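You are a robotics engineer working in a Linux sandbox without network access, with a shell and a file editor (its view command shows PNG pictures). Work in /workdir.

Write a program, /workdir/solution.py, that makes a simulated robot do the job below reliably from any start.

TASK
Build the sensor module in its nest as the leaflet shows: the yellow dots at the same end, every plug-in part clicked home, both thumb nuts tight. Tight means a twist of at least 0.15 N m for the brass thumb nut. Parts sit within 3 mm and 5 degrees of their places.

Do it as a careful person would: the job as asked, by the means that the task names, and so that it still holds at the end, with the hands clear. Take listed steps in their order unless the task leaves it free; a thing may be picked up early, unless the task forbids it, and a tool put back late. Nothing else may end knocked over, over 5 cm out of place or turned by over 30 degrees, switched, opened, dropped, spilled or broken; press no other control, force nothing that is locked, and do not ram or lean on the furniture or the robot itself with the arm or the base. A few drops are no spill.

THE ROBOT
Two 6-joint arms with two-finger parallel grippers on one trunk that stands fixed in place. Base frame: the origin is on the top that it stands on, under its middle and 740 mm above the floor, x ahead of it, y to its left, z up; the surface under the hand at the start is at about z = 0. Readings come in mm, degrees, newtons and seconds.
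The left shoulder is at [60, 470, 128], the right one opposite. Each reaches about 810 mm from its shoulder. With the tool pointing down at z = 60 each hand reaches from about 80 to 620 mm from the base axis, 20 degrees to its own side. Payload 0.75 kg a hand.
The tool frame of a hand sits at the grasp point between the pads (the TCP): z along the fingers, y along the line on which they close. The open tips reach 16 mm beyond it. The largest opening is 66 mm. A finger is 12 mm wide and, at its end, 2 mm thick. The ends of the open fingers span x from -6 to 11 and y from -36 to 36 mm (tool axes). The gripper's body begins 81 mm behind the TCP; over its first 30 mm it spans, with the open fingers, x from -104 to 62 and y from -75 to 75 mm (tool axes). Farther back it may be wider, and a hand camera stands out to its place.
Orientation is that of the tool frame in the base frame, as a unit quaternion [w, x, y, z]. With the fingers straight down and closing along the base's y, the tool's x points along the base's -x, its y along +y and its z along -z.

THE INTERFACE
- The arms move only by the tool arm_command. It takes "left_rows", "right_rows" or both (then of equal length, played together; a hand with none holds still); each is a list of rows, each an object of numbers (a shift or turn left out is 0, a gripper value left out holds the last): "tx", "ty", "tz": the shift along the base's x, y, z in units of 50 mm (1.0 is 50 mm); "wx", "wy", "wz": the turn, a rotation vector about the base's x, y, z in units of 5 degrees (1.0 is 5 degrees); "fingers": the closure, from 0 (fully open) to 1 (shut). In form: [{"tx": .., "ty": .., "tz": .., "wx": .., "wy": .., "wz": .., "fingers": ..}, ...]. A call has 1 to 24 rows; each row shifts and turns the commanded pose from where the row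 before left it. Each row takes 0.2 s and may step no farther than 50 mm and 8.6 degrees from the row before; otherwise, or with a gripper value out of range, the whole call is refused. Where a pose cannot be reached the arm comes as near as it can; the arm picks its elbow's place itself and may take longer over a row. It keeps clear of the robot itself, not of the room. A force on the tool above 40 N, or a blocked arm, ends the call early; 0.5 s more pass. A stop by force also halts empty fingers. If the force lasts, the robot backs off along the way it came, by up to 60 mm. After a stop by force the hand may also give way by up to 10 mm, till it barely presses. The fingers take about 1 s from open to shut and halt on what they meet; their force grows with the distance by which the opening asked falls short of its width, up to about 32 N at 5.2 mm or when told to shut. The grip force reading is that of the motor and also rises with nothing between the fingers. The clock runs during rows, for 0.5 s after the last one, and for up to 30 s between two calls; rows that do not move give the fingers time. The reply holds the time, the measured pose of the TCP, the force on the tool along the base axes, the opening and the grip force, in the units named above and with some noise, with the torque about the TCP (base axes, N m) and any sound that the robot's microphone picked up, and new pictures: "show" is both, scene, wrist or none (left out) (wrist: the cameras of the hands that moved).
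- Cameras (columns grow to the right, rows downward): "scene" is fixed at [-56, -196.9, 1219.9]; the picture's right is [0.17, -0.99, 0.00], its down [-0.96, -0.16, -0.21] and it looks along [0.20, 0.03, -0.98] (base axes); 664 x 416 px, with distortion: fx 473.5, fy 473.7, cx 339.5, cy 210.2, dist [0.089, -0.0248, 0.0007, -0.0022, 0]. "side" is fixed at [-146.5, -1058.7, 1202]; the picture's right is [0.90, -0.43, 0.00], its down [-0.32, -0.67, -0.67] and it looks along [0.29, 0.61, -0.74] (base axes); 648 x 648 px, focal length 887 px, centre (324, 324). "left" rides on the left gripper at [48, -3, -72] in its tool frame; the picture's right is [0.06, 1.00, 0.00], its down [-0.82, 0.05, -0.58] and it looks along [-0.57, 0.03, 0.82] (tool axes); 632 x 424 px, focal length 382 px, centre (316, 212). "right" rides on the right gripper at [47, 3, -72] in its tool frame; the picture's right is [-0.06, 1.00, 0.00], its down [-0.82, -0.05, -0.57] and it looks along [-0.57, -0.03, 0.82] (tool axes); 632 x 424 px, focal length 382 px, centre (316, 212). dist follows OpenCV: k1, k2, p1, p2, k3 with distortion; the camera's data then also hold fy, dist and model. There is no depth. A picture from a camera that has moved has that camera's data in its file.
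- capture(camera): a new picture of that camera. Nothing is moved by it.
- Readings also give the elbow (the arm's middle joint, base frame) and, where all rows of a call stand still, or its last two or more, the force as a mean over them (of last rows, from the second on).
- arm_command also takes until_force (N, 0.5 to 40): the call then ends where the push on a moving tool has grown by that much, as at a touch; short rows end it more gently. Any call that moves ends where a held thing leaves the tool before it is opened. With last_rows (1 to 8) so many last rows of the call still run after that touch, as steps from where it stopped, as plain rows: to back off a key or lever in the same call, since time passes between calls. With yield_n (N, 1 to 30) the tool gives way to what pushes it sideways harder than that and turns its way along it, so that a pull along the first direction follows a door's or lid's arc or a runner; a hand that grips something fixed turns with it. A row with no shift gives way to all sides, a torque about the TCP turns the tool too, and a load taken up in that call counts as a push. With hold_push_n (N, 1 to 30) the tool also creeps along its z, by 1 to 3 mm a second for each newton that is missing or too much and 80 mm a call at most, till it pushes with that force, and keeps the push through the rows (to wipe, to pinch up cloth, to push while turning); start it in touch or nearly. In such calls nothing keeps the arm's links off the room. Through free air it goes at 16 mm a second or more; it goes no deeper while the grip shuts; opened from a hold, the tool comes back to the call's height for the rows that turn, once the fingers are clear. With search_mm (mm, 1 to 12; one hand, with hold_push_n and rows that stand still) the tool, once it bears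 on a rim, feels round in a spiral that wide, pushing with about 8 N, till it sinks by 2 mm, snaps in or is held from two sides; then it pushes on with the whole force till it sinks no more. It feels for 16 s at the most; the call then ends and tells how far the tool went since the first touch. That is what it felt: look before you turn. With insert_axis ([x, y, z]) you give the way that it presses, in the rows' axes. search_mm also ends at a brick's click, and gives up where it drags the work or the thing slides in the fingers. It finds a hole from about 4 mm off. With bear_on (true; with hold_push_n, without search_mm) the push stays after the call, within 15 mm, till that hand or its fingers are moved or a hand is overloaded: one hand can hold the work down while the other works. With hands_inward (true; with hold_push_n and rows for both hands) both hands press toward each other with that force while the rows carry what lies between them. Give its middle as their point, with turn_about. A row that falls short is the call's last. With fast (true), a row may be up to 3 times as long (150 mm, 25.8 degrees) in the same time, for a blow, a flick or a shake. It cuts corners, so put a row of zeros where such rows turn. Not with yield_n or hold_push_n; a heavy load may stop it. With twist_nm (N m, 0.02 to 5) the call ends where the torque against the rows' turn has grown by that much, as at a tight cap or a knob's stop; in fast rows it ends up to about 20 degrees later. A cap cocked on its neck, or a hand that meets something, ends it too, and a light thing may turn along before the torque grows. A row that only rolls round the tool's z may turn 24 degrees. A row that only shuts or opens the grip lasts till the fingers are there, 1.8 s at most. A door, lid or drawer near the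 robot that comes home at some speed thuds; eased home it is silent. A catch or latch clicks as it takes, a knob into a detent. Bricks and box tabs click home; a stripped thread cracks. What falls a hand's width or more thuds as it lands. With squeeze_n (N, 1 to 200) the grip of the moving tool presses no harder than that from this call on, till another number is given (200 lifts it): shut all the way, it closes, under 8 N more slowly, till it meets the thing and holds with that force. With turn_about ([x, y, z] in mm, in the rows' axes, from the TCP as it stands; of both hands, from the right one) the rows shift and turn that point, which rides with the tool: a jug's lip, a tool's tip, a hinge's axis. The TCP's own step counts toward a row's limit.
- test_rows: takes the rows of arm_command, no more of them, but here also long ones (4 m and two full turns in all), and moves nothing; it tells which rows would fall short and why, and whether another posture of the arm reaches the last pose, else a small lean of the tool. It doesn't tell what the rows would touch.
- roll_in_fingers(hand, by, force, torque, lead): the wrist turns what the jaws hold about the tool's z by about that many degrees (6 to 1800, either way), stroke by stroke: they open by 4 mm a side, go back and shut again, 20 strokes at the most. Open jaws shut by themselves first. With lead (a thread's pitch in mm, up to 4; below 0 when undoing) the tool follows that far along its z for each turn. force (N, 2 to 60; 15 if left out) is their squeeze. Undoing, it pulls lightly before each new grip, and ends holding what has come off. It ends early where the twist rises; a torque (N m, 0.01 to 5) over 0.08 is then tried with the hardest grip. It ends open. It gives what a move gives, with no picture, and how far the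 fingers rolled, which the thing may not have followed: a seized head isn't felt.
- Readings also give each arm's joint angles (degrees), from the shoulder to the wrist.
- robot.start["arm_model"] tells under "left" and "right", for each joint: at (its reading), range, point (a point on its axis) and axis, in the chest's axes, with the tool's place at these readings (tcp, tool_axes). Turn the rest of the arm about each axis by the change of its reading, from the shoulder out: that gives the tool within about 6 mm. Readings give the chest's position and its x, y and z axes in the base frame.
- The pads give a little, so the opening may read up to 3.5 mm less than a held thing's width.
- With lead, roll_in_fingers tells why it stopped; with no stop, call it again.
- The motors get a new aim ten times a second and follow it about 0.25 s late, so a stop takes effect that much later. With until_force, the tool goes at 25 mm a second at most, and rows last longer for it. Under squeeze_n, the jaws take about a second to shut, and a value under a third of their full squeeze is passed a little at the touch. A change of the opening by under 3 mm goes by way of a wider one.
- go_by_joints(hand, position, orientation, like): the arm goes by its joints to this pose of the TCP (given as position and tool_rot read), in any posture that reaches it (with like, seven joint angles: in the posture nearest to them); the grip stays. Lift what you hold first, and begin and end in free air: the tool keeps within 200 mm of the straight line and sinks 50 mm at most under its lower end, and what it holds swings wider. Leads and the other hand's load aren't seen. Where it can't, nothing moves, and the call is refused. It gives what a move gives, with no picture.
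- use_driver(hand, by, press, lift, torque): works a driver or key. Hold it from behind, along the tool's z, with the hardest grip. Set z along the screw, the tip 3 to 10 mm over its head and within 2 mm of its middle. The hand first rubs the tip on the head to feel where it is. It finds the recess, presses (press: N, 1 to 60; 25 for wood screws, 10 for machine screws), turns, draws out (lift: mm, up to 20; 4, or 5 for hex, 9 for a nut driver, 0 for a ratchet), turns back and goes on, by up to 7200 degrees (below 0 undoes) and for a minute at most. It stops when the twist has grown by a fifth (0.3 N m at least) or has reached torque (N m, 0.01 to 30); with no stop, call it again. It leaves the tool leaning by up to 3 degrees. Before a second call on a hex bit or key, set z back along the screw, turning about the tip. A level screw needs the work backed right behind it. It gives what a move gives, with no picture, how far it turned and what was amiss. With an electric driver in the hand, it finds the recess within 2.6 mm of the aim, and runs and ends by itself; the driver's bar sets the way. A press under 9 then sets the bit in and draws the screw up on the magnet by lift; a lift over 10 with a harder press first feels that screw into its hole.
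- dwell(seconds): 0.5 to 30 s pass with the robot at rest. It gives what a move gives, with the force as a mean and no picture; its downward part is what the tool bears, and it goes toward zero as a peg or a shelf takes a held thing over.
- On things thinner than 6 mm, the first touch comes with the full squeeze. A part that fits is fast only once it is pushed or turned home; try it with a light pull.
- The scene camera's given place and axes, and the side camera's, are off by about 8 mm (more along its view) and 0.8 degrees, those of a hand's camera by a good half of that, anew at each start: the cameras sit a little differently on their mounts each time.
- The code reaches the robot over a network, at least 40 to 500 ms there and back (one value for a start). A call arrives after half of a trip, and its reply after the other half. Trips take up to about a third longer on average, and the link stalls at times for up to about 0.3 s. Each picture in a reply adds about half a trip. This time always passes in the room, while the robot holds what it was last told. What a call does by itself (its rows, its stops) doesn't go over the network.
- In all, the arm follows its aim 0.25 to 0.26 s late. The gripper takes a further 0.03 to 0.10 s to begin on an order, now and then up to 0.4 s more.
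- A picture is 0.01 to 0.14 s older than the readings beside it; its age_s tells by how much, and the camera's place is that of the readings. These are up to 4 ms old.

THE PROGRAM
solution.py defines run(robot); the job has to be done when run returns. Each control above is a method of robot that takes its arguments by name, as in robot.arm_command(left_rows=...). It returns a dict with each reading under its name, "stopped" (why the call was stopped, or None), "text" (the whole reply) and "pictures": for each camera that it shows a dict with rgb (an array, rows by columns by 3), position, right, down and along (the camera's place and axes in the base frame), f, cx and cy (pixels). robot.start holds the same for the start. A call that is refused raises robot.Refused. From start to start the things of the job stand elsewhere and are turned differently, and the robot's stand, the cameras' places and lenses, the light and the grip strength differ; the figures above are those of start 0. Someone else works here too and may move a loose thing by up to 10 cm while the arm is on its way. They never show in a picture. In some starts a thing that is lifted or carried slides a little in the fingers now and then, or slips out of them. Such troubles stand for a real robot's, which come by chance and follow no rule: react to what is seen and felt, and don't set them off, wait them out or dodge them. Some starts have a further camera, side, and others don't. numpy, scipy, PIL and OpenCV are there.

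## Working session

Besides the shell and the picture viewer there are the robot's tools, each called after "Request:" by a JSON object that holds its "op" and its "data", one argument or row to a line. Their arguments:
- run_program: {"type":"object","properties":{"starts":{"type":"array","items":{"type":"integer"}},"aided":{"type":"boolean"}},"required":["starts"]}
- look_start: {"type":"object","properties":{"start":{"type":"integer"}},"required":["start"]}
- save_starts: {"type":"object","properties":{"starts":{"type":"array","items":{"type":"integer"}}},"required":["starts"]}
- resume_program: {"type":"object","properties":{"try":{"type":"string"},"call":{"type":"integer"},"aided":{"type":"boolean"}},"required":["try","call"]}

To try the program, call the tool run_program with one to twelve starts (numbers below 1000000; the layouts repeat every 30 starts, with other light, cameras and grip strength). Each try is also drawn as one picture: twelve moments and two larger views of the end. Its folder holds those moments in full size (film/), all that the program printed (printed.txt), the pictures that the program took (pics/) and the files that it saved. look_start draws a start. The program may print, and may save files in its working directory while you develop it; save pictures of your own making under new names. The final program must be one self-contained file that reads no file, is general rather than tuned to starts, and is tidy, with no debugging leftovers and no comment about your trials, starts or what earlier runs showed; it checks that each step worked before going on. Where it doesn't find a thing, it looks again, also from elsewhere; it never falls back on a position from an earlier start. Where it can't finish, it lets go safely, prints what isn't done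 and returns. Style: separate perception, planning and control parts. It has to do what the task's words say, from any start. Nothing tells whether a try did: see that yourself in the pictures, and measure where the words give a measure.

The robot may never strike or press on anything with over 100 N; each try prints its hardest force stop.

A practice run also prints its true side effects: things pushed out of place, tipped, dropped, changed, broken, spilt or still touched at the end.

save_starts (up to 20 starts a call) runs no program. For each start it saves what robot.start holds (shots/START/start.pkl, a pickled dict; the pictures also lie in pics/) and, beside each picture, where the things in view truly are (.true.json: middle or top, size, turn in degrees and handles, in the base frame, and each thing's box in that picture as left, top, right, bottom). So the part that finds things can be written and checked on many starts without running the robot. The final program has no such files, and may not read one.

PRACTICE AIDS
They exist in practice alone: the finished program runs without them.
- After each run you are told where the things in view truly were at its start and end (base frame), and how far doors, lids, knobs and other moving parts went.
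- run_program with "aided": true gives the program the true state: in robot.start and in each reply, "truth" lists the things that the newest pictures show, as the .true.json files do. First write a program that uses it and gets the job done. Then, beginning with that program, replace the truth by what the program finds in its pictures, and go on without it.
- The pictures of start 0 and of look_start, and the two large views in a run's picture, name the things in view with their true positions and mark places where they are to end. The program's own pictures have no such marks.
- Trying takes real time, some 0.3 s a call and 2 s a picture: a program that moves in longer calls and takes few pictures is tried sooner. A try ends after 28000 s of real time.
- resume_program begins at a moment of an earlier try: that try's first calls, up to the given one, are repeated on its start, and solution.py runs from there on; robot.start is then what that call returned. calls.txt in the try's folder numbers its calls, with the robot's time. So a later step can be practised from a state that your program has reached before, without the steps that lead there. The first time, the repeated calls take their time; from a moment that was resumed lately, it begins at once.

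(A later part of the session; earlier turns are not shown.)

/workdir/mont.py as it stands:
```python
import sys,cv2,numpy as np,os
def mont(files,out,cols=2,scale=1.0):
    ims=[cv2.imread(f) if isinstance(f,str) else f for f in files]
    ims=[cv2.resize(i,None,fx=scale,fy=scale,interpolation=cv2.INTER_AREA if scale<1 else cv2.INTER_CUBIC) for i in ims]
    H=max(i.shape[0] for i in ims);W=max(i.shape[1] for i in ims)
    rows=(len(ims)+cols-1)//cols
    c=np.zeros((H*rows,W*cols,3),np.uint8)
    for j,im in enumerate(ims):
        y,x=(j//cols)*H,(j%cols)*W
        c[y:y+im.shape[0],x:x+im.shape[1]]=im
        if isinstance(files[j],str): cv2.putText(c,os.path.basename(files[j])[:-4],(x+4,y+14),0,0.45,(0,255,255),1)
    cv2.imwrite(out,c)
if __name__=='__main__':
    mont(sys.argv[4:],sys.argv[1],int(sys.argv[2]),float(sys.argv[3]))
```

```bash
cd /workdir && diff -r bak/src13 src; cat dev/cfg.py
```

```text
diff -r bak/src13/b2_models.py src/b2_models.py
16c16
< SMOKY = (115, 130, 132)
---
> SMOKY, SHEER = (115, 130, 132), (108, 128, 142)
62c62
<     ears = box(296.5, 40.3, 0, EAR, (108, 128, 142), gloss=True)
---
>     ears = box(296.5, 40.3, 0, EAR, SHEER, gloss=True)
65a66,70
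> def toppled_cover_shape(width, height, ear_width, ear_bottom, ear_top, ear_y):
>     ears = [box(51, ear_width, ear_bottom, ear_top, SHEER, x, ear_y, gloss=True) for x in (-122.7, 122.7)]
>     return Solid([box(194.2, width, 0, height, SMOKY, gloss=True), *ears])
> 
> 
127a133,134
> # on its side, the cover is open toward +y
> ON_SIDE, ON_BACK = toppled_cover_shape(55, 57.4, EAR, 8.5, 48.9, 26), toppled_cover_shape(57.4, 55, 40.3, 52, 55, 0)
diff -r bak/src13/c3_layout.py src/c3_layout.py
78c78
<     return fit_thing(view, Thing(thing.kind, frame), spread, others, reaches=(14, 8, 5, 4))
---
>     return fit_thing(view, thing.at(frame), spread, others, reaches=(14, 8, 5, 4))
diff -r bak/src13/c5_parts.py src/c5_parts.py
185a186,204
> 
> 
> def toppled(thing):
>     return thing.solid in (ON_SIDE, ON_BACK)
> 
> 
> def attitudes(cover):
>     """The cover at its place: upright, on either side and on its back."""
>     place = flat_pose(*cover.middle[:2], 0, heading(cover.frame[:3, 0]))
>     return [Thing("cover", place @ flat_pose(0, 0, 0, yaw), solid=solid)
>             for solid, yaw in ((None, 0), (ON_SIDE, 0), (ON_SIDE, 180), (ON_BACK, 0))]
> 
> 
> def relocate(view, thing, others):
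>     """The board or the cover as a near view shows it, or None."""
>     options, spread = (attitudes(thing), RESTING) if thing.kind == "cover" else ([thing], (8, 8, 5, 4, 4, 5))
>     fits = [(locate(view, option, others, 40, spread), option) for option in options]
>     fit, option = max(fits, key=lambda pair: pair[0].support - 0.05 * toppled(pair[1]))
>     return option.at(fit.frame) if fit.support > 0.35 else None
diff -r bak/src13/d3_grasps.py src/d3_grasps.py
245a246,265
> def plan_turn(arms, cover, terrain, spots):
>     """A carry that tilts the toppled cover past its balance on a lower edge, and the pose in which it then comes to rest."""
>     width, plans = np.ptp(cover.solid.corners[:, 1]), []
>     takes = [replace(take, width=width) for take in holds(arms, cover, terrain).values()]
>     for spot, yaw in itertools.product([cover.middle[:2], *spots], range(0, 360, 20)):
>         rest = flat_pose(*spot, 0, yaw)
>         if any(terrain.heights(spanned(Thing("cover", rest @ pose(Y * aside))))[3].any() for aside in (-30, 5)):
>             continue
>         goal = rest @ pose(-28 * Y, turn(X * -62)) @ pose(-28 * Y)
>         for take in takes:
>             give = replace(take, tool=goal @ inverse(cover.frame) @ take.tool)
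>             verdict = assess(give.arm, give.tool, width, SPARES[:1], terrain)
>             if verdict and give.arm.kinematics.solve(shifted(give.tool, rising(give.tool) * 60)) is not None:
>                 plans.append((take.cost + verdict[1], Move(take, give, goal, False), rest))
>     for _, move, rest in sorted(plans, key=lambda plan: plan[0])[:30]:
>         if passable(move, "cover", terrain):
>             return move, rest
>     raise Setback("the cover has toppled, and there is no room to turn it over")
> 
> 
diff -r bak/src13/f1_look.py src/f1_look.py
136,137c136,137
<             fit = locate(view, thing, self.bench.things, 40, (8, 8, 5, 4, 4, 5) if thing.kind == "board" else RESTING)
<             self.bench.loose += [thing.at(fit.frame)] if fit.support > 0.35 else []
---
>             found = relocate(view, thing, self.bench.things)
>             self.bench.loose += [found] if found else []
diff -r bak/src13/f2_handle.py src/f2_handle.py
178a179,187
>     def turn_over(self, cover):
>         """Stands the toppled cover on an edge and draws the fingers away, so that it tips a quarter turn toward upright."""
>         terrain = self.terrain(cover)
>         move, rest = plan_turn(self.arms, cover, terrain, free_spots(self.bench, terrain))
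>         self.seize(cover, move.take)
>         self.lift()
>         self.put_down(move, checked=False).frame = rest
>         self.lift_off(move.give.arm, OPEN)
> 
diff -r bak/src13/g_job.py src/g_job.py
58c58,60
<                 return self.bring(thing, seat, failed)
---
>                 if not toppled(thing):
>                     return self.bring(thing, seat, failed)
>                 self.turn_over(thing)
RESUME={}
STEPS=lambda s,S:[x for x in s if x.kind=='cover']
LIMIT=4
SKIP=4
def AFTER(m,S):
    g=globals();rl=g['relocate'];pt=g['plan_turn']
    def relocate(view,thing,others):
        if thing.kind=='cover': say('  SUPPORTS',[round(locate(view,o,others,40,RESTING).support,2) for o in attitudes(thing)])
        return rl(view,thing,others)
    def plan_turn(*a):
        t=time.process_time();mv,rest=pt(*a);say('  TURN',mv.take.key,fmt(rest),'joints',mv.give.arm.solve(mv.give.tool).round(),f'cpu{time.process_time()-t:.1f}');return mv,rest
    g['relocate']=relocate;g['plan_turn']=plan_turn
    c=m.find('cover')
    if S%3==2:
        take=min(holds(m.arms,c,m.terrain(c)).values(),key=lambda h:h.cost);m.seize(c,take);m.lift();a=take.arm
        up=a.kinematics.forward(overhead(a.kinematics,a.tool,m.load()));a.travel([a.solve(up)])
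        for ang in (45,-45,35,-35):
            j=a.kinematics.solve(pose(up[:3,3],turn(c.frame[:3,0]*ang)@up[:3,:3]))
            if j is not None: a.travel([j]);break
        with contextlib.suppress(Setback): a.grip(OPEN)
        m.held=None;c.frame=levelled(c.frame);c.light=1.0;m.bench.loose.append(c);a.regain();say('DROPPED')
        return
    m.turn_over(c)
    if S%3==1:
        c=m.find('cover');c.frame=c.frame@flat_pose(0,0,0,180);c.solid=toppled_cover_shape(55,57.4,EAR,8.5,48.9,-26);m.turn_over(c)
    say('TOPPLED')
```

```bash
cd /workdir && cat runs/047_start60/log.txt | cut -c1-220 | head -120; ls runs/047_start60 runs/047_start60/pics | head -80
```

```text
#1 t1.0 go_by_ l r0  [362.9 208.8 221.8] w 66.1 F [ 1. -0. -0.]  
#2 t4.2 arm_co l r11  [281.8 575.3 302.4] w 66.1 F [12.  6.  8.]  
#3 t5.3 go_by_ r r0  [348.4 -61.  223.1] w 66.1 F [-11. -16. -11.]  
#4 t9.3 arm_co r r16  [ 283.5 -575.6  301.7] w 66.1 F [11. -5.  7.]  
#5 t10.4 arm_co l r1  [280.  575.7 301.7] w 66.1 F [12.  3. 10.]  
#6 t11.9 arm_co l r3  [193.9 584.5 298. ] w 66.1 F [9. 6. 8.]  
#7 t13.7 arm_co l r4  [318.3 575.5 305.9] w 66.1 F [-12.  -4. -11.]  
#8 t15.8 arm_co l r5  [340.6 433.1 303.8] w 66.1 F [-13.   2. -11.]  
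#9 t17.7 arm_co l r4  [224.8 406.  296.5] w 66.1 F [11. -2.  8.]  
#10 t19.7 arm_co l r5  [299.4 285.9 298.9] w 66.1 F [-11.   9. -10.]  
#11 t21.7 arm_co l r5  [193.6 180.3 294.3] w 66.1 F [-4. 12. -7.]  
#12 t23.7 arm_co l r5  [ 80.1 295.1 298.3] w 66.1 F [  3. -11.   7.]  
#13 t28.9 arm_co l r14  [279.2 574.7 300. ] w 66.1 F [-9. -6. -9.]  
#14 t30.0 arm_co r r1  [ 280.1 -575.3  301. ] w 66.1 F [ 4. -2. -0.]  
#15 t31.4 arm_co r r3  [ 195.9 -584.8  297.1] w 66.1 F [ 9. -7.  7.]  
#16 t33.3 arm_co r r4  [ 321.4 -576.7  305.2] w 66.1 F [-12.   5.  -8.]  
#17 t35.3 arm_co r r5  [ 339.7 -433.9  305.8] w 66.1 F [ 0. -0. -7.]  
#18 t37.1 arm_co r r4  [ 226.8 -406.2  297.9] w 66.1 F [10.  3.  6.]  
#19 t39.3 arm_co r r5  [ 300.4 -286.3  299. ] w 66.1 F [-8. -6. -7.]  
#20 t41.4 arm_co r r5  [ 191.4 -176.2  293.9] w 66.1 F [ -5. -13. -10.]  
#21 t43.5 arm_co r r5  [  78.1 -293.1  294.8] w 66.1 F [ 2. 10.  6.]  
#22 t48.4 arm_co r r6  [ 226.  -206.6  252.3] w 66.1 F [-7. -9. -7.]  
#23 t52.1 arm_co r r12  [204.1 -71.1 223.4] w 66.1 F [ -6. -16.  -7.]  
#24 t58.1 arm_co r r23  [ 319.5 -178.6  214.1] w 66.1 F [10. 13.  6.]  
#25 t63.7 arm_co r r21  [ 285.9 -573.4  300.4] w 66.1 F [12. -4.  7.]  
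#26 t68.4 arm_co l r19  [246.7   3.7 237.7] w 66.1 F [ -9.  27. -12.]  
#27 t72.4 arm_co l r13  [301.7 -19.1 204. ] w 66.1 F [ 10. -23.   7.]  
#28 t78.5 arm_co l r23  [206.3 -41.3 202.9] w 66.1 F [-5. 20. -8.]  
#29 t89.9 arm_co l r21  [280.9 578.4 301. ] w 66.1 F [12.  5.  7.]  
#30 t91.6 arm_co r r4  [ 338.3 -511.4  260.3] w 66.1 F [11. -3.  8.]  
  SUPPORTS [0.53, 0.36, 0.41, 0.41]
  inspected cover ('[ 411.8 -525.2    1.5] tilt0.2 yaw90.8', 0.0) was [ 411. -524.   28.] v001_inspect_cover.jpg
  TRUE [415.0, -524.0, 28.0] tilt 0 yaw -89.0 [0.0, 55.0]
  TURN ('right', 0, np.int64(0)) [ 411.8 -525.3    0. ] tilt0.0 yaw20.0 joints [ 22.  18. 128. -72.  68.  54.] cpu0.1
#31 t96.1 arm_co r r15  [ 413.3 -517.2   82.6] w 66.1 F [ 2. -1.  6.]  
  fit refit cover sup0.59 n339 [ 1.  -1.9  0.4 -0.2 -0.3 -0.2] v002_refit_cover.jpg
#32 t97.6 arm_co r r2  [ 413.5 -518.    77.4] w 66.1 F [-1.  0.  3.]  
     miss [-0.72 -0.1   0.34 -0.06 -0.15 -0.07]
#33 t98.9 arm_co r r2  [ 414.8 -518.2   53.6] w 66.1 F [ 2. -0.  5.]  
     miss [ 0.68 -0.22  0.62 -0.05 -0.07 -0.17]
#34 t100.2 arm_co r r2  [ 414.3 -517.5   52.8] w 66.1 F [ 8. -0.  3.]  
     miss [ 0.21  0.48 -0.24  0.12 -0.08  0.33]
#35 t102.2 arm_co r r1  [ 414.4 -517.6   52.7] w 57.4 F [ 4. -0.  3.]  
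#36 t104.3 arm_co r r5  [ 412.8 -517.9   80.4] w 57.4 F [ -0.  -1. -11.]  
  fit hand cover sup0.57 n426 [ 1.6 -0.  -0.5  0.3  0.3  0.5] v003_hand_cover.jpg
#37 t109.6 arm_co r r20  [ 413.1 -516.3   67.1] w 57.4 F [3. 1. 5.]  
#38 t111.1 arm_co r r2  [ 413.4 -517.2   50.2] w 57.4 F [0. 2. 4.]  
     miss [-1.21 -1.04  0.03 -0.01  0.39 -0.37]
#39 t112.4 arm_co r r2  [ 413.7 -515.4   48.2] w 57.4 F [-3. -2.  4.]  
     miss [-0.87  0.78 -1.96 -0.07  0.24 -0.17]
#40 t113.7 arm_co r r2  [ 415.2 -516.1   47.7] w 57.4 F [-1.  2.  8.]  
     miss [ 0.61  0.1   3.02 -0.46  0.07  0.18]
#41 t115.0 arm_co r r1  [ 415.  -516.1   45.7] w 66.1 F [-0.  1.  4.]  
#42 t116.8 arm_co r r5  [ 405.6 -492.8   59.5] w 66.1 F [  0.  -2. -10.]  
#43 t118.1 arm_co r r1  [ 405.8 -492.6   59.8] w 66.1 F [-0. -1. -9.]  
#44 t119.8 arm_co r r4  [ 396.4 -468.7   73. ] w 66.1 F [ -0.  -1. -10.]  
TOPPLED
CHECKPOINT 44 cover
===== cover t120 cpu14 real155 rss305
#45 t123.7 arm_co r r14  [ 340.4 -512.5  258.5] w 66.1 F [ 1.  0. -8.]  
  SUPPORTS [0.51, 0.54, 0.68, 0.47]
  inspected cover ('[ 404.8 -503.1   -3.6] tilt2.2 yaw-158.9', 0.0) was [ 412. -525.   28.] v004_inspect_cover.jpg
  TRUE [406.0, -503.0, 29.0] tilt 90 yaw -159.0 [0.0, 58.0]
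  TURN ('right', 0, np.int64(0)) [ 404.7 -504.1    0. ] tilt0.0 yaw20.0 joints [ 26.  19. 128. -69.  70.  54.] cpu0.1
#46 t129.9 arm_co r r23  [ 403.8 -502.3   79.9] w 66.1 F [3. 0. 7.]  
  fit refit cover sup0.72 n352 [-0.7 -1.5  4.  -1.1 -0.  -0.4] v005_refit_cover.jpg
#47 t131.7 arm_co r r2  [ 402.2 -503.1   75.8] w 66.1 F [ 4. -1.  5.]  
     miss [-0.81  1.55 -1.33  0.05  0.12  0.18]
#48 t132.9 arm_co r r2  [ 401.8 -504.5   77.5] w 66.1 F [ 6. -1. -5.]  
     miss [-1.19  0.17  0.32  0.02 -0.01 -0.04]
#49 t134.1 arm_co r r2  [ 402.4 -503.6   53.5] w 66.1 F [ 3. -0.  7.]  
     miss [-0.18  0.35  1.54  0.1  -0.36 -0.14]
#50 t135.4 arm_co r r2  [ 401.6 -504.2   51.3] w 66.1 F [-11.   0.  -0.]  
     miss [-0.96 -0.22 -0.62 -0.13  0.05 -0.11]
#51 t137.1 arm_co r r1  [ 402.1 -504.2   51.1] w 52.1 F [-11.   0.   0.]  
#52 t139.1 arm_co r r5  [ 401.  -504.2   78.7] w 52.1 F [  0.   1. -12.]  
  fit hand cover sup0.67 n317 [-0.6  1.1 -0.8  0.1  0.1  0. ] v006_hand_cover.jpg
#53 t145.4 arm_co r r24  [ 380.8 -391.3  147.8] w 51.0 F [0. 0. 6.]  
#54 t148.4 arm_co r r10  [ 404.6 -496.4   69.2] w 51.0 F [2. 2. 5.]  
#55 t149.8 arm_co r r2  [ 404.6 -496.7   51.2] w 51.0 F [2. 2. 4.]  
     miss [-1.35  0.17  0.34 -0.25  0.14 -0.45]
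#56 t151.0 arm_co r r2  [ 405.1 -496.9   49.8] w 51.0 F [ 8.  5. -8.]  
     miss [-0.83 -0.06 -1.05  0.03  0.23 -0.18]
#57 t152.3 arm_co r r2  [ 406.3 -496.7   47.8] w 51.0 F [0. 2. 8.]  
     miss [ 0.41  0.17  2.45 -0.13  0.13  0.33]
#58 t153.5 arm_co r r1  [ 406.1 -496.8   46.2] w 66.1 F [3. 2. 5.]  
#59 t155.4 arm_co r r5  [ 396.2 -472.8   58.8] w 66.1 F [ -0.  -3. -11.]  
#60 t156.6 arm_co r r1  [ 396.4 -472.6   59.1] w 66.1 F [-1. -2. -9.]  
#61 t158.3 arm_co r r4  [ 388.  -448.2   72. ] w 66.1 F [-1. -2. -9.]  
#62 t162.2 arm_co r r14  [ 331.5 -496.8  260.7] w 66.1 F [ 3.  1. -8.]  
  SUPPORTS [0.51, 0.66, 0.51, 0.5]
  inspected cover None was [ 405. -504.   29.] v007_inspect_cover.jpg
  TRUE [400.0, -465.0, 31.0] tilt 91 yaw 28.0 [-1.0, 64.0]
#63 t164.0 arm_co r r2  [ 309.7 -494.6  287.5] w 66.1 F [  0.   1. -10.]  
#64 t168.2 arm_co r r12  [ 412.7 -400.5  287.6] w 66.1 F [-14.  -2. -11.]  
#65 t174.8 arm_co r r23  [ 402.  -598.9  286.9] w 66.1 F [-13.   6. -11.]  
#66 t177.5 arm_co r r3  [ 410.5 -535.1  258.7] w 66.1 F [16. -4.  8.]  
  SUPPORTS [0.37, 0.48, 0.47, 0.38]
  inspected cover ('[ 396.9 -467.    -1.2] tilt0.4 yaw27.9', 0.0) was [ 401. -462.   28.] v008_inspect_cover.jpg
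  TRUE [400.0, -465.0, 31.0] tilt 91 yaw 28.0 [-1.0, 64.0]
  TURN ('right', 0, np.int64(0)) [ 397.  -466.8    0. ] tilt0.0 yaw40.0 joints [ 33.  13. 139. -82.  62.  58.] cpu0.1
#67 t181.5 arm_co r r11  [ 400.9 -461.3   80.5] w 66.1 F [ 1. -0.  6.]  
  fit refit cover sup0.72 n363 [ 2.1 -0.9  3.8  0.1  0.6  0. ] v009_refit_cover.jpg
#68 t183.2 arm_co r r2  [ 403.3 -461.2   77.7] w 66.1 F [-12.  -0.  -3.]  
     miss [-1.36  0.58 -0.44 -0.11 -0.08 -0.18]
#69 t184.5 arm_co r r2  [ 403.6 -461.3   77.8] w 66.1 F [-13.   1.  -3.]  
     miss [-1.06  0.45 -0.35 -0.08 -0.02 -0.23]
#70 t185.8 arm_co r r2  [ 405.1 -462.3   54.1] w 66.1 F [3. 1. 7.]  
     miss [ 0.48 -0.34  0.06  0.26  0.31 -0.06]
#71 t187.6 arm_co r r1  [ 404.4 -462.2   52.7] w 52.4 F [ 2. -1. 10.]  
#72 t189.6 arm_co r r5  [ 404.  -463.1   80.5] w 52.4 F [  2.  -1. -10.]  
  fit hand cover sup0.72 n292 [ 0.   1.1 -0.3  0.3  0.  -0.2] v010_hand_cover.jpg
#73 t194.2 arm_co r r16  [ 395.1 -460.    66.1] w 52.4 F [2. 2. 5.]  
#74 t195.8 arm_co r r2  [ 394.3 -460.6   49.4] w 52.4 F [-1.  1.  4.]  
     miss [-1.73 -0.67 -1.68  0.    0.03 -0.14]
#75 t197.2 arm_co r r2  [ 395.1 -459.7   49.5] w 52.4 F [ -2.  -2. -12.]  
     miss [-0.97  0.19 -1.55 -0.04  0.36 -0.11]
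#76 t198.5 arm_co r r2  [ 395.9 -460.2   47. ] w 52.4 F [-3. -0.  7.]  
     miss [-0.13 -0.3   1.45 -0.07  0.22 -0.07]
#77 t199.7 arm_co r r1  [ 396.  -460.4   46.1] w 66.1 F [-0.  0.  4.]  
runs/047_start60:
calls.txt
ck_44.pkl
film
film.png
log.txt
pics
printed.txt
shots
solution.py
v001_inspect_cover.jpg
v002_refit_cover.jpg
v003_hand_cover.jpg
v004_inspect_cover.jpg
v005_refit_cover.jpg
v006_hand_cover.jpg
v007_inspect_cover.jpg
v008_inspect_cover.jpg
v009_refit_cover.jpg
v010_hand_cover.jpg
v011_inspect_cover.jpg
v012_refit_cover.jpg
v013_hand_cover.jpg
v014_inspect_cover.jpg
v015_refit_cover.jpg
v016_hand_cover.jpg
v017_inspect_cover.jpg
v018_refit_cover.jpg
v019_hand_cover.jpg
v020_inspect_cover.jpg
v021_inspect_cover.jpg
v022_refit_cover.jpg
v023_hand_cover.jpg
v024_inspect_cover.jpg
v025_inspect_cover.jpg
v026_inspect_cover.jpg
v027_inspect_cover.jpg
v028_inspect_cover.jpg

runs/047_start60/pics:
000_left.json
000_left.png
000_right.json
000_right.png
000_scene.json
000_scene.png
000_side.json
000_side.png
008_left.json
008_left.png
009_left.json
009_left.png
010_left.json
010_left.png
012_left.json
012_left.png
013_left.json
013_left.png
014_left.json
014_left.png
016_left.json
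016_left.png
020_right.json
020_right.png
021_right.json
021_right.png
022_right.json
022_right.png
024_right.json
024_right.png
025_right.json
025_right.png
026_right.json
026_right.png
028_right.json
028_right.png
029_right.json
029_right.png
031_right.json
031_right.png
```

```bash
cd /workdir && cat src/f2_handle.py; sed -n 50,75p src/b2_models.py
```

```text
# =============================================================================
# Control: taking parts, carrying them and putting them down
# =============================================================================

# the forces with which a wedged part is pulled, one after the other, and with which the tray is held down meanwhile
PULLS, HOLD_DOWN = (7, 9, 11, 13, 13, 15, 15, 17), (2, 8, 14)


def height_over(arm, home):
    return arm.tool[2, 3] - home[2, 3]


def distance_aside(arm, home):
    return norm((arm.tool - home)[:2, 3])


def plumb(arm, home, height):
    """The pose at a height over `home`, but sideways where the tool is now."""
    return shifted(home, (arm.tool - home)[:3, 3] * [1, 1, 0] + Z * height)


class Handler(Mover):
    """Handles one part at a time; `grasp` is the pose of the held part in the tool frame."""

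    def __init__(self, robot):
        super().__init__(robot)
        self.held = self.hold = self.grasp = self.imprint = None

    def reach(self, arm, target, tolerance=0.4, tries=3):
        """Steps to a pose, so many times, and a few more while the miss is wide; tells if the way down was free."""
        for attempt in range(1, tries + 4):
            arm.step(target)
            miss = difference(target, arm.tool)
            if attempt > 1 and miss[2] < -3.5:
                return False
            if max(norm(miss[:3] * [1, 1, 0.4]), norm(miss[3:]) / 1.5) < tolerance * (1 if attempt < tries else 2.5):
                break
        return True

    def seize(self, thing, hold):
        """Takes a last look at a thing from close above, and grips it."""
        arm, way = hold.arm, rising(hold.tool)
        tips = apply(hold.tool, finger_points(hold.width, hold.opening))[:, 2].min()
        top = apply(thing.frame, GRIPS[thing.kind][0][2])[2] + 5 if thing.kind in LARGE else thing.corners[:, 2].max()
        height = max(top, tips + 10) + 10 + 10 * (thing.kind == "cover") - tips
        self.hover(arm, shifted(hold.tool, way * height), opening=hold.opening, rest=1, look=True)
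        fit = refit(arm.shot().view(), thing, self.bench.without(thing))
        if fit.support < 0.3:
            raise Setback(f"the {thing.kind} isn't where it was seen")
        if thing.kind != "cover" or norm(thing.at(fit.frame).middle - thing.middle) > 4:
            frame = nearest_likeness(thing.kind, fit.frame, thing.frame)
            hold, thing.frame = replace(hold, tool=frame @ inverse(thing.frame) @ hold.tool), frame
        tool = settled(hold.tool, hold.width, self.terrain(thing))
        self.reach(arm, shifted(tool, way * (height - 6)), 0.8, 2)
        if not self.reach(arm, tool, 0.7, 2):
            raise Setback(f"the fingers don't get down to the {thing.kind}")
        arm.grip(0.0, look=True)
        if not hold.width - 4.5 < arm.width < hold.width + 2:
            raise Setback(f"the fingers closed to {arm.width:.0f} mm on the {thing.kind}")
        self.held, self.hold, self.grasp = thing, hold, pinched(thing.kind, hold, inverse(arm.tool) @ thing.frame)
        self.bench.loose.remove(thing)
        thing.frame, thing.light = arm.tool @ self.grasp, 1.0 if thing.kind in LARGE else 0.65
        self.imprint = None if thing.kind in LARGE else Imprint(arm.shot(), thing)

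    def lift(self):
        """Lifts the gripped thing a little and makes sure that it has come along."""
        arm = self.hold.arm
        arm.travel([arm.solve(shifted(arm.tool, rising(arm.tool) * 30))], stride=12, rest=1, look=True)
        self.check_grasp(arm.shot(), refine=True)

    def tug(self, way):
        """Pulls harder and harder on the gripped thing, but not till the fingers slide off; tells if it came free."""
        arm, low = self.hold.arm, self.hold.arm.tool
        with contextlib.suppress(Setback):
            for force in PULLS:
                height = height_over(arm, low)
                arm.step(shifted(low, way * ((arm.tool - low)[:3, 3] @ way + 1)), way * force, free=False, rest=15)
                if not self.still_holding() or 3.5 < height_over(arm, low) < height + 2.5:
                    break
                if height_over(arm, low) > 10:
                    return True
            arm.step(arm.tool, free=False)
        return False

    def work_loose(self, thing, pull):
        """Rocks a wedged part out bit by bit, with a new grip each time, and lifts it."""
        hold, frame = pull.hold, thing.frame
        for _ in range(4):
            pull.helper.trace([(shifted(pull.press, -Z * 0.5), force) for force in HOLD_DOWN], rest=2)
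            if abs(height_over(pull.helper, pull.press)) > 4:
                raise Setback("the fingers don't rest on the tray")
            self.seize(thing, hold)
            if self.tug(pull.way):
                return self.lift()
            aside = (self.let_go(hold.arm, hold.opening).frame - frame)[:3, 3] * [1, 1, 0]
            hold, thing.frame = replace(hold, tool=shifted(pull.hold.tool, aside)), shifted(frame, aside + 2 * Z)
        raise Setback(f"the {thing.kind} doesn't come loose")

    def pull_out(self, thing, tray):
        """Takes a part that is wedged in the tray, while the other hand holds the tray down."""
        pull = plan_pull(self.arms, thing, tray, self.bench)
        self.hover(pull.helper, shifted(pull.press, Z * 12), opening=0.0)
        self.reach(pull.helper, shifted(pull.press, Z * 4), 0.8, 2)
        self.bench.fixtures.append(Thing("hand", pull.press))
        self.active = pull.hold.arm
        try:
            self.work_loose(thing, pull)
        finally:
            with contextlib.suppress(Setback):
                self.free_hand()
                self.use(pull.helper)
            self.bench.fixtures.pop()
            self.active = pull.helper
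            self.use(pull.hold.arm)

    def still_holding(self):
        return self.hold.arm.width > self.hold.width - 4.5

    def check_grasp(self, shot, refine=False):
        """Measures how the part sits in the fingers."""
        thing, tool = self.held, shot.tool
        motion, likeness = self.imprint.follow(shot) if self.imprint else (np.eye(4), 1.0)
        thing.frame, seen = tool @ motion @ self.grasp, likeness > 0.2
        if refine or not self.imprint:
            fit = fit_in_hand(shot, thing, self.bench.things)
            thing.frame, seen = fit.frame, seen and fit.support > (0.12 if self.imprint else 0.2)
        if not seen or not self.still_holding():
            raise Setback(f"the {thing.kind} has slipped")
        self.grasp, self.imprint = inverse(tool) @ thing.frame, self.imprint and Imprint(shot, thing)

    def tool_for(self, goal, like):
        """The tool's pose, near a planned one, that gives the held part a pose."""
        return nearest_likeness(self.held.kind, goal, like @ self.grasp) @ inverse(self.grasp)

    def load(self):
        """Points on the held part, in the tool frame."""
        return apply(self.grasp, spanned(Thing(self.held.kind, np.eye(4))))

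    def carry(self, arm, tool):
        """Takes the held part to a pose of the tool and looks."""
        self.hover(arm, tool, self.load(), rest=1, look=True)
        return arm.shot()

    def lift_off(self, arm, opening):
        """Opens the fingers, lifts them off and looks."""
        arm.grip(opening)
        arm.travel([arm.solve(shifted(arm.tool, rising(arm.tool) * 28))], stride=12, rest=1, look=True)

    def let_go(self, arm, opening):
        """Leaves the held thing where it is, as a loose one."""
        thing, self.held = self.held, None
        thing.frame, thing.light = arm.tool @ self.grasp, 1.0
        self.bench.loose.append(thing)
        self.lift_off(arm, opening)
        return thing

    def tool_on_bench(self, move):
        """The tool's pose that rests the held part on the bench, as nearly in the planned way as the hand can."""
        planned, wanted = move.give.tool, self.tool_for(move.goal, move.give.tool)
        step = difference(wanted, planned)
        tool = stepped(planned, step * min(15 / (norm(step[3:]) + 1e-6), 1))
        lowest = min(apply(tool, self.load())[:, 2].min(),
                     apply(tool, finger_points(move.give.width, move.give.opening))[:, 2].min() - 0.5)
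        return shifted(tool, -Z * lowest)

    def put_down(self, move, checked=True):
        """Stands the held part on the bench."""
        arm = move.give.arm
        shot = self.carry(arm, shifted(self.tool_on_bench(move), Z * 22))
        if checked:
            self.check_grasp(shot)
        tool = self.tool_on_bench(move)
        self.reach(arm, shifted(tool, Z * 4), 0.8, 2)
        arm.step(shifted(tool, -Z * 1.5), free=False)
        thing = self.let_go(arm, move.give.opening)
        thing.frame = nearest_likeness(thing.kind, move.goal, thing.frame)
        return thing

    def turn_over(self, cover):
        """Stands the toppled cover on an edge and draws the fingers away, so that it tips a quarter turn toward upright."""
        terrain = self.terrain(cover)
        move, rest = plan_turn(self.arms, cover, terrain, free_spots(self.bench, terrain))
        self.seize(cover, move.take)
        self.lift()
        self.put_down(move, checked=False).frame = rest
        self.lift_off(move.give.arm, OPEN)

    def set_down(self):
        """Lowers the held part onto whatever is under it, and lets go."""
        arm = self.hold.arm
        points = apply(arm.tool, np.vstack([self.load(), finger_points(arm.width, self.hold.opening)]))
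        drop = max((points[:, 2] - self.terrain().heights(points)[0]).min(), 0)
        arm.travel([arm.solve(shifted(arm.tool, -Z * drop * share)) for share in (0.5, 1)], stride=12)
        self.let_go(arm, self.hold.opening)

    def free_hand(self):
        """After a setback: lets go of what isn't held properly, notes what has fallen, and lifts the hand."""
        arm = self.active
        if self.held is not None and not self.still_holding():
            thing, self.held = self.held, None
            place = apply(arm.tool @ self.grasp, thing.solid.middle)
            thing.frame, thing.light = shifted(thing.frame, (place - thing.middle) * [1, 1, 0]), 1.0
            thing.frame = shifted(thing.frame, -Z * thing.corners[:, 2].min())
            self.bench.loose.append(thing)
        if self.held is None and arm.width < OPEN - 5:
            arm.grip(arm.width + 8)
        arm.regain()
def board_shape():
    pieces = [box(180, 45.8, 0, PCB, (40, 90, 52), gloss=True), cylinder(12.4, PCB, PCB + 0.05, DOT, -82.3)]
    pieces += [cylinder(5.2, PCB, PCB + 0.05, (90, 110, 130), x, y) for x, y in POSTS]
    return Solid(pieces + [box(length, width, PCB, SOCKET_TOP, colour, x) for _, x, length, width, colour in SOCKETS])


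def hood_pieces():
    return [box(194.2, 57.4, 0, 53.6, SMOKY, gloss=True), box(191.4, 54.6, 53.6, 55, SMOKY, gloss=True),
            *(box(22.6, 16.3, 55, 55.05, WHITE, x) for x in (-81.9, 81.9))]


def cover_shape():
    ears = box(296.5, 40.3, 0, EAR, SHEER, gloss=True)
    return Solid(hood_pieces() + [ears] + [cylinder(7.5, EAR, EAR + 0.05, BENCH, x) for x in STUDS])


def toppled_cover_shape(width, height, ear_width, ear_bottom, ear_top, ear_y):
    ears = [box(51, ear_width, ear_bottom, ear_top, SHEER, x, ear_y, gloss=True) for x in (-122.7, 122.7)]
    return Solid([box(194.2, width, 0, height, SMOKY, gloss=True), *ears])


def module_shape():
    """The housing with the cover on it."""
    pieces = [box(194.2, 56.6, PLATE_TOP, HOUSING_TOP, SMOKY), box(296.3, 40.8, PLATE_TOP, HOUSING_TOP + EAR, SMOKY)]
    pieces += [cylinder(5.6, HOUSING_TOP, STUD_TOP, (200, 200, 205), x) for x in STUDS]
    return Solid(pieces + moved(hood_pieces(), Z * HOUSING_TOP))
```

```bash
cd /workdir && cat src/d3_grasps.py; cat src/g_job.py
```

```text
# =============================================================================
# Planning: grasps, and regrasps by way of the bench
# =============================================================================

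def endwise(length):
    return [(axis, length, (0, 0, length / 2)) for axis in (Z, -Z)]


NUT_WIDTH = 24.0
FLAT = ("fuse", *CARD_COLOURS)
# for each kind: the axis along which the fingers close, the width there and the point between the pads
GRIPS = {"board": [(axis, width, (-9.5, 0, PCB + 5.9)) for axis, width in ((Y, 29.0), (-Y, 29.0), (X, 46.6), (-X, 46.6))],
         "cover": [(Y, 57.2, (0, 0, 42))],
         "spacer": [(Y, 12.0, (0, 0, 8.6)), *endwise(SPACER_HEIGHT)],
         "nut": [(Y, NUT_WIDTH, (0, 0, 12)), *endwise(16.0)],
         "plug": [(Y, 28.0, (0, 0, 16)), (X, 13.0, (0, 0, 16)), *endwise(23.0)],
         "relay": [(Y, 28.0, (0, 0, 21)), (X, 13.9, (0, 0, 21)), *endwise(31.0)],
         "fuse": [(Y, 26.0, (0, 0, 17)), (X, 8.7, (0, 0, 17)), *endwise(25.0)],
         **{kind: [(Y, 27.7, (0, 0, 22)), (X, 6.7, (0, 0, 25)), *endwise(31.0)] for kind in CARD_COLOURS}}
ANGLES = np.array([base + more for base in (0, 90, 180, 270) for more in (-48, -30, -20, -10, 0, 10, 20, 30, -42, -36, 36)])
# by how much the fingers may open beyond a part's width, and the cost of that; they have less room between sockets
SPARES, SPARES_BETWEEN_SOCKETS = ((14, 0.0), (7, 0.8)), ((5, 3.0),)
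MARGIN_COST = {0: 7.0, 2: 2.5, 4: 1.0, 6: 0.7, 7: 0.4, 11: 0.1, 14: 0.0, 16: 0.0}


@dataclass
class Hold:
    """A way for an arm to hold a part that has a given pose."""
    arm: object
    key: tuple
    tool: np.ndarray
    width: float
    opening: float
    cost: float


@functools.lru_cache(maxsize=None)
def grasps(kind):
    """All poses of the tool in a part's frame, each with its name and the width that it grips."""
    found = []
    for (number, (axis, width, point)), angle in itertools.product(enumerate(GRIPS[kind]), ANGLES):
        along = turn(axis * angle) @ -(X if axis[2] else Z)
        rotation = np.stack([np.cross(axis, along), axis, along], 1)
        found.append(((number, angle), pose(point - rotation @ PAD, rotation), width))
    return found


def likenesses(kind, frame):
    """The poses of a part that can't be told from this one."""
    if kind == "board":
        return [frame]
    if kind not in ROUND:
        return [frame, frame @ flat_pose(0, 0, 0, 180)]
    level = frame @ flat_pose(0, 0, 0, heading(frame[2, :2]))
    frames = [level @ flat_pose(0, 0, 0, yaw) for yaw in range(0, 360, 20 if abs(frame[2, 2]) > 0.9 else 180)]
    if kind == "spacer":
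        frames += [other @ pose(Z * SPACER_HEIGHT, turn(Y * 180)) for other in frames]
    return frames


def nearest_likeness(kind, goal, frame):
    """Of the poses that look like the goal, the one turned most like the frame."""
    best = max(likenesses(kind, goal), key=lambda other: np.sum(other[:3, :3] * frame[:3, :3]))
    return best @ flat_pose(0, 0, 0, heading(frame[:3, 0] @ best[:3, :3])) if kind in ROUND else best


def pinched(kind, hold, grasp):
    """A part's pose in the tool frame after the closing fingers have centred it."""
    axis, _, point = map(np.array, GRIPS[kind][hold.key[1]])
    across = grasp[1, :3]
    face = across * ([1, 1, 0] if kind in ROUND and not axis[2] else np.abs(axis))
    return pose(apply(grasp, point) * [1, 0, 1], grasp[:3, :3] @ swing(face, across)) @ pose(-point)


def rising(tool):
    """The direction nearest to the vertical in which the open fingers can leave a part."""
    return unit(Z - tool[:3, 1] * tool[2, 1])


def assess(arm, tool, width, spares, terrain):
    """The best opening for a grasp and how awkward that grasp is, or None if it can't be made."""
    postures = []
    for height in (0, 32):
        postures.append(arm.kinematics.solve(shifted(tool, rising(tool) * height)))
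        if postures[-1] is None:
            return None
    crowding, options = max(12 - own_room(arm.kinematics, tool), 0), []
    for spare, doubt in spares:
        opening = min(width + spare, OPEN)
        room = terrain.room(tool, width, opening)
        if room >= 0:
            options.append((MARGIN_COST[room] + doubt, opening))
        if room >= 7:
            break
    if not options or crowding > 26:
        return None
    cost, opening = min(options)
    strain = max(1 - min(map(arm.kinematics.room, postures)) / 12, 0) + max(48 - postures[0][2], 0) / 15
    return opening, cost + 2 * strain + (crowding / 5) ** 2 + (angle_between(tool[:3, 2], -Z) / 25) ** 2


def seating_cost(arm, tool, thing):
    """What makes a hold poor for putting a part in: a stretched arm, a slanting view, a nut seen from the module."""
    sight = -tool[:3, :3] @ arm.mount[:3, 3]
    turned_away = thing.kind == "nut" and (1 + unit(sight[:2]) @ thing.frame[:2, 0])
    stretch = max(50 - arm.kinematics.solve(tool)[2], 0)
    return stretch / 4 + max(angle_between(sight, -Z) - 55, 0) / 3 + turned_away


def settled(tool, width, terrain):
    """A grasp raised just so far that the fingertips stay off what the part rests on."""
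    tips = apply(tool, finger_points(width, width + 7))
    tips = tips[tips[:, 2] < tips[:, 2].min() + 6]
    return shifted(tool, Z * np.clip((terrain.heights(tips)[0] + 1.0 - tips[:, 2]).max(), 0, 50))


def holds(arms, thing, terrain, seated=False, across=np.zeros(3)):
    """The best hold of each arm for each grasp of a part; when seated, only grasps that can put it in.

    Given a direction, the fingers are to close across it as nearly as they can.
    """
    most_tilt = 32 if seated and thing.kind not in FLAT else 51
    best = {}
    for frame in likenesses(thing.kind, thing.frame):
        for name, grasp, width in grasps(thing.kind):
            tool = frame @ grasp
            if -tool[2, 2] < np.cos(np.radians(most_tilt)) or abs(tool[2, 1]) > 0.7 or (seated and not grasp[1, 1]):
                continue
            raised = settled(tool, width, terrain)
            lift = raised[2, 3] - tool[2, 3]
            if lift > (1.0 if seated else 6.0 if thing.kind in ROUND else 5.0):
                continue
            spares = SPARES_BETWEEN_SOCKETS if thing.kind == "board" and not grasp[1, 1] else SPARES
            for arm in arms:
                verdict, key = assess(arm, raised, width, spares, terrain), (arm.side, *name)
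                if verdict:
                    cost = verdict[1] + 0.1 * lift + 2 * abs(grasp[2, 1]) + 20 * (tool[:3, 1] @ across) ** 2
                    cost += seating_cost(arm, raised, thing) if seated else 0
                    if key not in best or cost < best[key].cost:
                        best[key] = Hold(arm, key, raised, width, verdict[0], cost)
    return best


def screwing_pose(arms, nut, outward):
    """An arm and the upright pose of its tool from which it can turn a seated nut both ways."""
    options = []
    for arm, yaw in itertools.product(arms, (0, 180)):
        tool = pose(nut * [1, 1, 0] + Z * (NUT_SEAT + 24.5), turn(Z * (heading(outward) + yaw)) @ turn(X * 180))
        joints = arm.kinematics.solve(tool)
        if joints is not None and abs(joints[5]) < 135:
            options.append((yaw / 180 + 2 * max(1 - arm.kinematics.room(joints) / 12, 0) + 0.5 * arms.index(arm), arm, tool))
    if not options:
        raise Setback("no hand can turn the nut")
    return min(options, key=lambda option: option[0])[1:]


def leverage(tray, pulled, pressed):
    """How many times harder than a pull on the tray a press must be, for it not to tip over any of its edges."""
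    edges = np.array([tray.solid.low[:2], tray.solid.high[:2]])
    pulled, pressed = (np.abs(apply(inverse(tray.frame), point)[:2] - edges) for point in (pulled, pressed))
    return (pulled / pressed).max()


def presses(arm, tray, place, terrain):
    """The poses in which an arm's shut fingers can hold the tray down against a pull at a place, each with its cost."""
    low, high = tray.solid.low[:2] + 8, tray.solid.high[:2] - 8
    for tip in apply(tray.frame, face_points([*low, TRAY_TOP], [high[0], low[1], TRAY_TOP], [low[0], high[1], TRAY_TOP], 13)):
        ratio = leverage(tray, place, tip)
        if ratio > 1.7 or not 45 < norm(tip - place) < 110:
            continue
        for lean, aside, roll in itertools.product((33, 46), (-15, 0, 15), (0, 90, -90)):
            rotation = tool_down(heading(tip - arm.kinematics.shoulder) + aside, lean) @ turn(Z * roll)
            tool = pose(tip - rotation @ [PAD[0], 0, TIP], rotation)
            joints = arm.kinematics.solve(tool)
            if joints is not None and terrain.room(shifted(tool, 6 * Z), 0.0, 0.0) >= 4:
                gap = min(Thing("hand", tool).distance(place + 100 * Z)[0], 80)
                yield 8 * ratio + max(60 - joints[2], 0) / 10 + abs(aside) / 30 - gap / 10, tool


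@dataclass
class Pull:
    """How a wedged part is freed: the arm that holds the tray down, its tool's pose, the hold and the way to pull."""
    helper: object
    press: np.ndarray
    hold: Hold
    way: np.ndarray


def plan_pull(arms, thing, tray, bench):
    """The fingers close across the holder and pull aslant, so that the part rocks out along the holder's walls."""
    terrain, along, plans = Terrain(bench.things), tray.frame[:3, 0], []
    for helper, puller in (arms, arms[::-1]):
        for cost, tool in sorted(presses(helper, tray, thing.middle, terrain), key=lambda press: press[0])[:25]:
            narrowed = Terrain(bench.without(thing) + [Thing("hand", tool)])
            for hold in holds([puller], thing, narrowed, across=along).values():
                if leeway(puller.kinematics, overhead(puller.kinematics, hold.tool, NOTHING), narrowed, NOTHING) >= 0:
                    way = unit(Z + 0.6 * along * np.sign(along @ (thing.middle - tool[:3, 3])))
                    plans.append((cost + hold.cost, Pull(helper, tool, hold, way)))
    if not plans:
        raise Setback(f"the {thing.kind} is wedged, and there is no room to hold the tray down")
    return min(plans, key=lambda plan: plan[0])[1]


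def link(takes, gives):
    """The cheapest pair of holds with the same grasp: cost, hold to take and hold to give."""
    pairs = [(takes[key].cost + gives[key].cost, takes[key], gives[key]) for key in takes if key in gives]
    return min(pairs, key=lambda pair: pair[0], default=(np.inf, None, None))


@dataclass
class Move:
    """One carry of a part: how it is taken, how it is let go, and its pose then."""
    take: Hold
    give: Hold
    goal: np.ndarray
    final: bool


def plan_move(arms, kind, takes, seat, terrain, spots, straight=True):
    """The next carry on a part's way to its seat: straight there, or to the bench for a better grasp."""
    seats = holds(arms, Thing(kind, seat), terrain, seated=True)
    cost, take, give = link(takes, seats) if straight else (np.inf, None, None)
    plans = [(cost, Move(take, give, seat, True))]
    stages = []
    turns = [entry for entry in resting_turns(kind) if entry[2] < 3]
    for level, rests in enumerate((turns[:1], turns[1:]) if kind not in LARGE else (turns[:1],)):
        if min(plan[0] for plan in plans) < 5 + 14 * level + 4 * (kind == "fuse"):
            break
        for (rotation, period, _), spot in itertools.product(rests, spots):
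            for yaw in range(0, 360 if kind == "board" else period, 30):
                frame = resting(kind, turn(Z * yaw) @ rotation, *spot, 0.0)
                if terrain.heights(spanned(Thing(kind, frame)))[3].max() == 0:
                    gives = holds(arms, Thing(kind, frame), terrain)
                    stages.append((link(gives, seats)[0] + 4, gives, frame))
        useful = sorted(stages, key=lambda stage: stage[0])[:30]
        for rest, gives, frame in stages:
            rest = min([rest] + [link(gives, onward)[0] + 4 + later for later, onward, _ in useful])
            cost, take, give = link(takes, gives)
            plans.append((cost + (rest if straight else min(rest, 50)), Move(take, give, frame, False)))
    for cost, move in sorted(plans, key=lambda plan: plan[0])[:12]:
        if np.isfinite(cost) and passable(move, kind, terrain):
            return move
    raise Setback(f"no grasp brings the {kind} to its place")


def plan_turn(arms, cover, terrain, spots):
    """A carry that tilts the toppled cover past its balance on a lower edge, and the pose in which it then comes to rest."""
    width, plans = np.ptp(cover.solid.corners[:, 1]), []
    takes = [replace(take, width=width) for take in holds(arms, cover, terrain).values()]
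    for spot, yaw in itertools.product([cover.middle[:2], *spots], range(0, 360, 20)):
        rest = flat_pose(*spot, 0, yaw)
        if any(terrain.heights(spanned(Thing("cover", rest @ pose(Y * aside))))[3].any() for aside in (-30, 5)):
            continue
        goal = rest @ pose(-28 * Y, turn(X * -62)) @ pose(-28 * Y)
        for take in takes:
            give = replace(take, tool=goal @ inverse(cover.frame) @ take.tool)
            verdict = assess(give.arm, give.tool, width, SPARES[:1], terrain)
            if verdict and give.arm.kinematics.solve(shifted(give.tool, rising(give.tool) * 60)) is not None:
                plans.append((take.cost + verdict[1], Move(take, give, goal, False), rest))
    for _, move, rest in sorted(plans, key=lambda plan: plan[0])[:30]:
        if passable(move, "cover", terrain):
            return move, rest
    raise Setback("the cover has toppled, and there is no room to turn it over")


def passable(move, kind, terrain):
    """Whether there is a free way for a carry."""
    kinematics, load = move.take.arm.kinematics, apply(inverse(move.give.tool), spanned(Thing(kind, move.goal)))
    with contextlib.suppress(Setback):
        start, end = (overhead(kinematics, hold.tool, load) for hold in (move.take, move.give))
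        return bool(route(kinematics, start, end, terrain, load))
    return False


def spanned(thing):
    """Points all over a thing's underside."""
    low, high = thing.solid.low, thing.solid.high
    return np.vstack([thing.corners, apply(thing.frame, face_points(low, [high[0], *low[1:]], [low[0], high[1], low[2]], 8))])


def free_spots(bench, terrain, count=4):
    """Bare places on the bench, with the most room around them, that lie apart from each other."""
    step = int(Mosaic.CELL)
    bare = ndimage.binary_closing(bench.bare, np.ones((3, 3))) & (terrain.layers[0, ::step, ::step] == 0)
    room = ndimage.distance_transform_edt(bare) * step
    places = np.stack(np.indices(room.shape), -1) * step + AREA_LOW
    reaches = np.array([np.linalg.norm(places - shoulder[:2], axis=2) for shoulder in bench.shoulders])
    room[(reaches.min(0) < 250) | (reaches.min(0) > 540) | (places[..., 0] < 60) | (places[..., 0] > 480)] = 0
    spots = []
    for number in range(count):
        liking = np.minimum(room, 70) - 0.02 * np.abs(reaches.min(0) - 380)
        liking -= 0.5 * (reaches.max(0) - 560).clip(0) if number < 2 else 0.1 * (reaches[0] - 480).clip(0)
        cell = np.unravel_index(np.where(room > 28, liking, -np.inf).argmax(), room.shape)
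        if room[cell] > 28:
            spots.append(places[cell])
            room[np.linalg.norm(places - places[cell], axis=2) < 110] = 0
    return spots


@dataclass
class Seat:
    """Where a part belongs: its pose on the thing that takes it, and how far above that they first meet.

    For a nut it also counts the strokes made so far, and how often its twist has stopped the hand.
    """
    kind: str
    on: str
    frame: np.ndarray
    entry: float
    strokes: int = 0
    stops: int = 0


def leaflet_steps():
    """The seats in the leaflet's order; of two like parts, the one that is harder to get at comes first."""
    sockets = {kind: [Seat(kind, "board", pose((x, 0, SOCKET_TOP - NOSE)), NOSE) for other, x, *_ in SOCKETS if other == kind]
               for kind, *_ in SOCKETS}
    return [*(Seat("spacer", "housing", pose((x, y, HOUSING_TOP)), POST_TOP - HOUSING_TOP) for x, y in POSTS),
            Seat("board", "housing", pose(Z * (HOUSING_TOP + SPACER_HEIGHT)), POST_TOP - HOUSING_TOP - SPACER_HEIGHT),
            *(sockets[kind][0] for kind in (*CARD_COLOURS, "relay")), *sockets["fuse"][::-1], *sockets["plug"],
            Seat("cover", "housing", pose(Z * HOUSING_TOP), STUD_TOP - HOUSING_TOP),
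            *(Seat("nut", "module", flat_pose(x, 0, THREAD_TOP, 180 * (x < 0)), STUD_TOP - THREAD_TOP) for x in STUDS)]
# =============================================================================
# The job
# =============================================================================

class Job(Fitter):
    def __init__(self, robot):
        super().__init__(robot)
        self.steps = leaflet_steps()

    def plan(self, thing, takes, seat, straight=True):
        terrain = self.terrain(thing)
        goal = self.bench.built_in(seat.on).frame @ seat.frame
        return plan_move(self.arms, thing.kind, takes, goal, terrain, free_spots(self.bench, terrain), straight)

    def bring(self, thing, seat, failed):
        """Brings a part to its seat, by way of the bench where it must be grasped anew."""
        for tray in self.bench.of_kind("tray"):
            if wedged(thing, tray):
                self.pull_out(thing, tray)
                thing = self.put_down(self.plan(thing, {self.hold.key: self.hold}, seat, straight=False), checked=False)
        for _ in range(4):
            takes = holds(self.arms, thing, self.terrain(thing))
            for key, hold in takes.items():
                hold.cost += 4.0 * sum(key[:2] == other[:2] and abs(wrapped(key[2] - other[2])) < 7 for other in failed)
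            move = self.plan(thing, takes, seat)
            if move.final and seat.kind in HIDING:
                self.hover(move.give.arm, shifted(move.give.tool, Z * HIDING[seat.kind]), opening=OPEN, rest=1, look=True)
                move.goal = self.sight(move.give.arm.shot(), seat)
            failed.append(move.take.key)
            self.seize(thing, move.take)
            self.lift()
            failed.pop()
            if move.final:
                return self.install(move, seat)
            thing = self.put_down(move)
        raise Setback(f"the {thing.kind} doesn't come to rest as planned")

    def recover(self, seat):
        """Leaves the working hand empty and free; a part that it still holds goes back on the bench."""
        for last_resort in (False, False, True):
            with contextlib.suppress(Setback, self.robot.Refused):
                self.free_hand()
                if self.held is not None and last_resort:
                    self.set_down()
                elif self.held is not None:
                    self.put_down(self.plan(self.held, {self.hold.key: self.hold}, seat, straight=False), checked=False)
                return
        raise LookupError("the hand can't be freed")

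    def fill(self, seat):
        """Does one step of the leaflet, trying again after setbacks."""
        failed, awkward = [], []
        for _ in range(10):
            self.active.heard = ""
            try:
                thing = self.find(seat.kind, awkward)
                awkward.append(thing.middle)
                if not toppled(thing):
                    return self.bring(thing, seat, failed)
                self.turn_over(thing)
            except (Setback, self.robot.Refused) as setback:
                print(f"{seat.kind}: {setback}")
                if seat.on == "board" and "snap" in self.active.heard:
                    self.count_in(thing, seat)
                    return self.recover(seat)
                self.recover(seat)
        raise LookupError(f"the {seat.kind} can't be put in")

    def fasten(self, seat):
        """Tightens a nut that is on its stud, trying again after setbacks."""
        for _ in range(5):
            try:
                return self.tighten(seat)
            except (Setback, self.robot.Refused) as setback:
                print(f"nut: {setback}")
                self.recover(seat)
        raise LookupError("the nut can't be tightened")

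    def build(self):
        self.survey()
        while self.steps:
            self.fill(self.steps[0])
            if self.steps[0].kind == "nut":
                self.fasten(self.steps[0])
            self.steps.pop(0)

    def finish(self):
        """Takes the hands clear of the work."""
        with contextlib.suppress(Setback, self.robot.Refused):
            self.free_hand()
            if self.held is not None:
                self.set_down()
            self.fly(self.active, stance(self.active, *PARKED), opening=OPEN)


def run(robot):
    job = Job(robot)
    try:
        job.build()
    except (LookupError, Setback) as trouble:
        print(f"Stopped: {trouble}. Not done: {', '.join(seat.kind for seat in job.steps)}.")
    job.finish()
```

```bash
cd /workdir && ls runs/047_start60/pics | grep png | tail -32 | tr '\n' ' '; cd runs/047_start60; python ../../mont.py /tmp/m.png 3 0.8 pics/051_right.png pics/052_right.png pics/054_right.png pics/059_right.png pics/061_right.png pics/062_right.png 2>&1 | tail -3
```

```text
123_right.png 124_right.png 126_right.png 131_right.png 132_right.png 134_right.png 139_right.png 141_right.png 143_right.png 144_right.png 149_right.png 151_right.png 152_right.png 157_right.png 159_right.png 161_right.png 162_right.png 163_right.png 164_right.png 167_right.png 169_right.png 170_right.png 175_right.png 177_right.png 178_right.png 180_right.png 181_right.png 182_right.png 183_right.png 184_right.png 185_right.png 187_right.png          ~~~~~~~~~~^^^^^^^^^^^^^^^^^^^^^^^^^^^^^^^^^^^^^^^^^^^^^^^^^^^^^^^^^^^^^^^^^^^^^^^^^^^^^^^^^^^^^^^
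cv2.error: OpenCV(4.12.0) /io/opencv/modules/imgproc/src/resize.cpp:4208: error: (-215:Assertion failed) !ssize.empty() in function 'resize'
```

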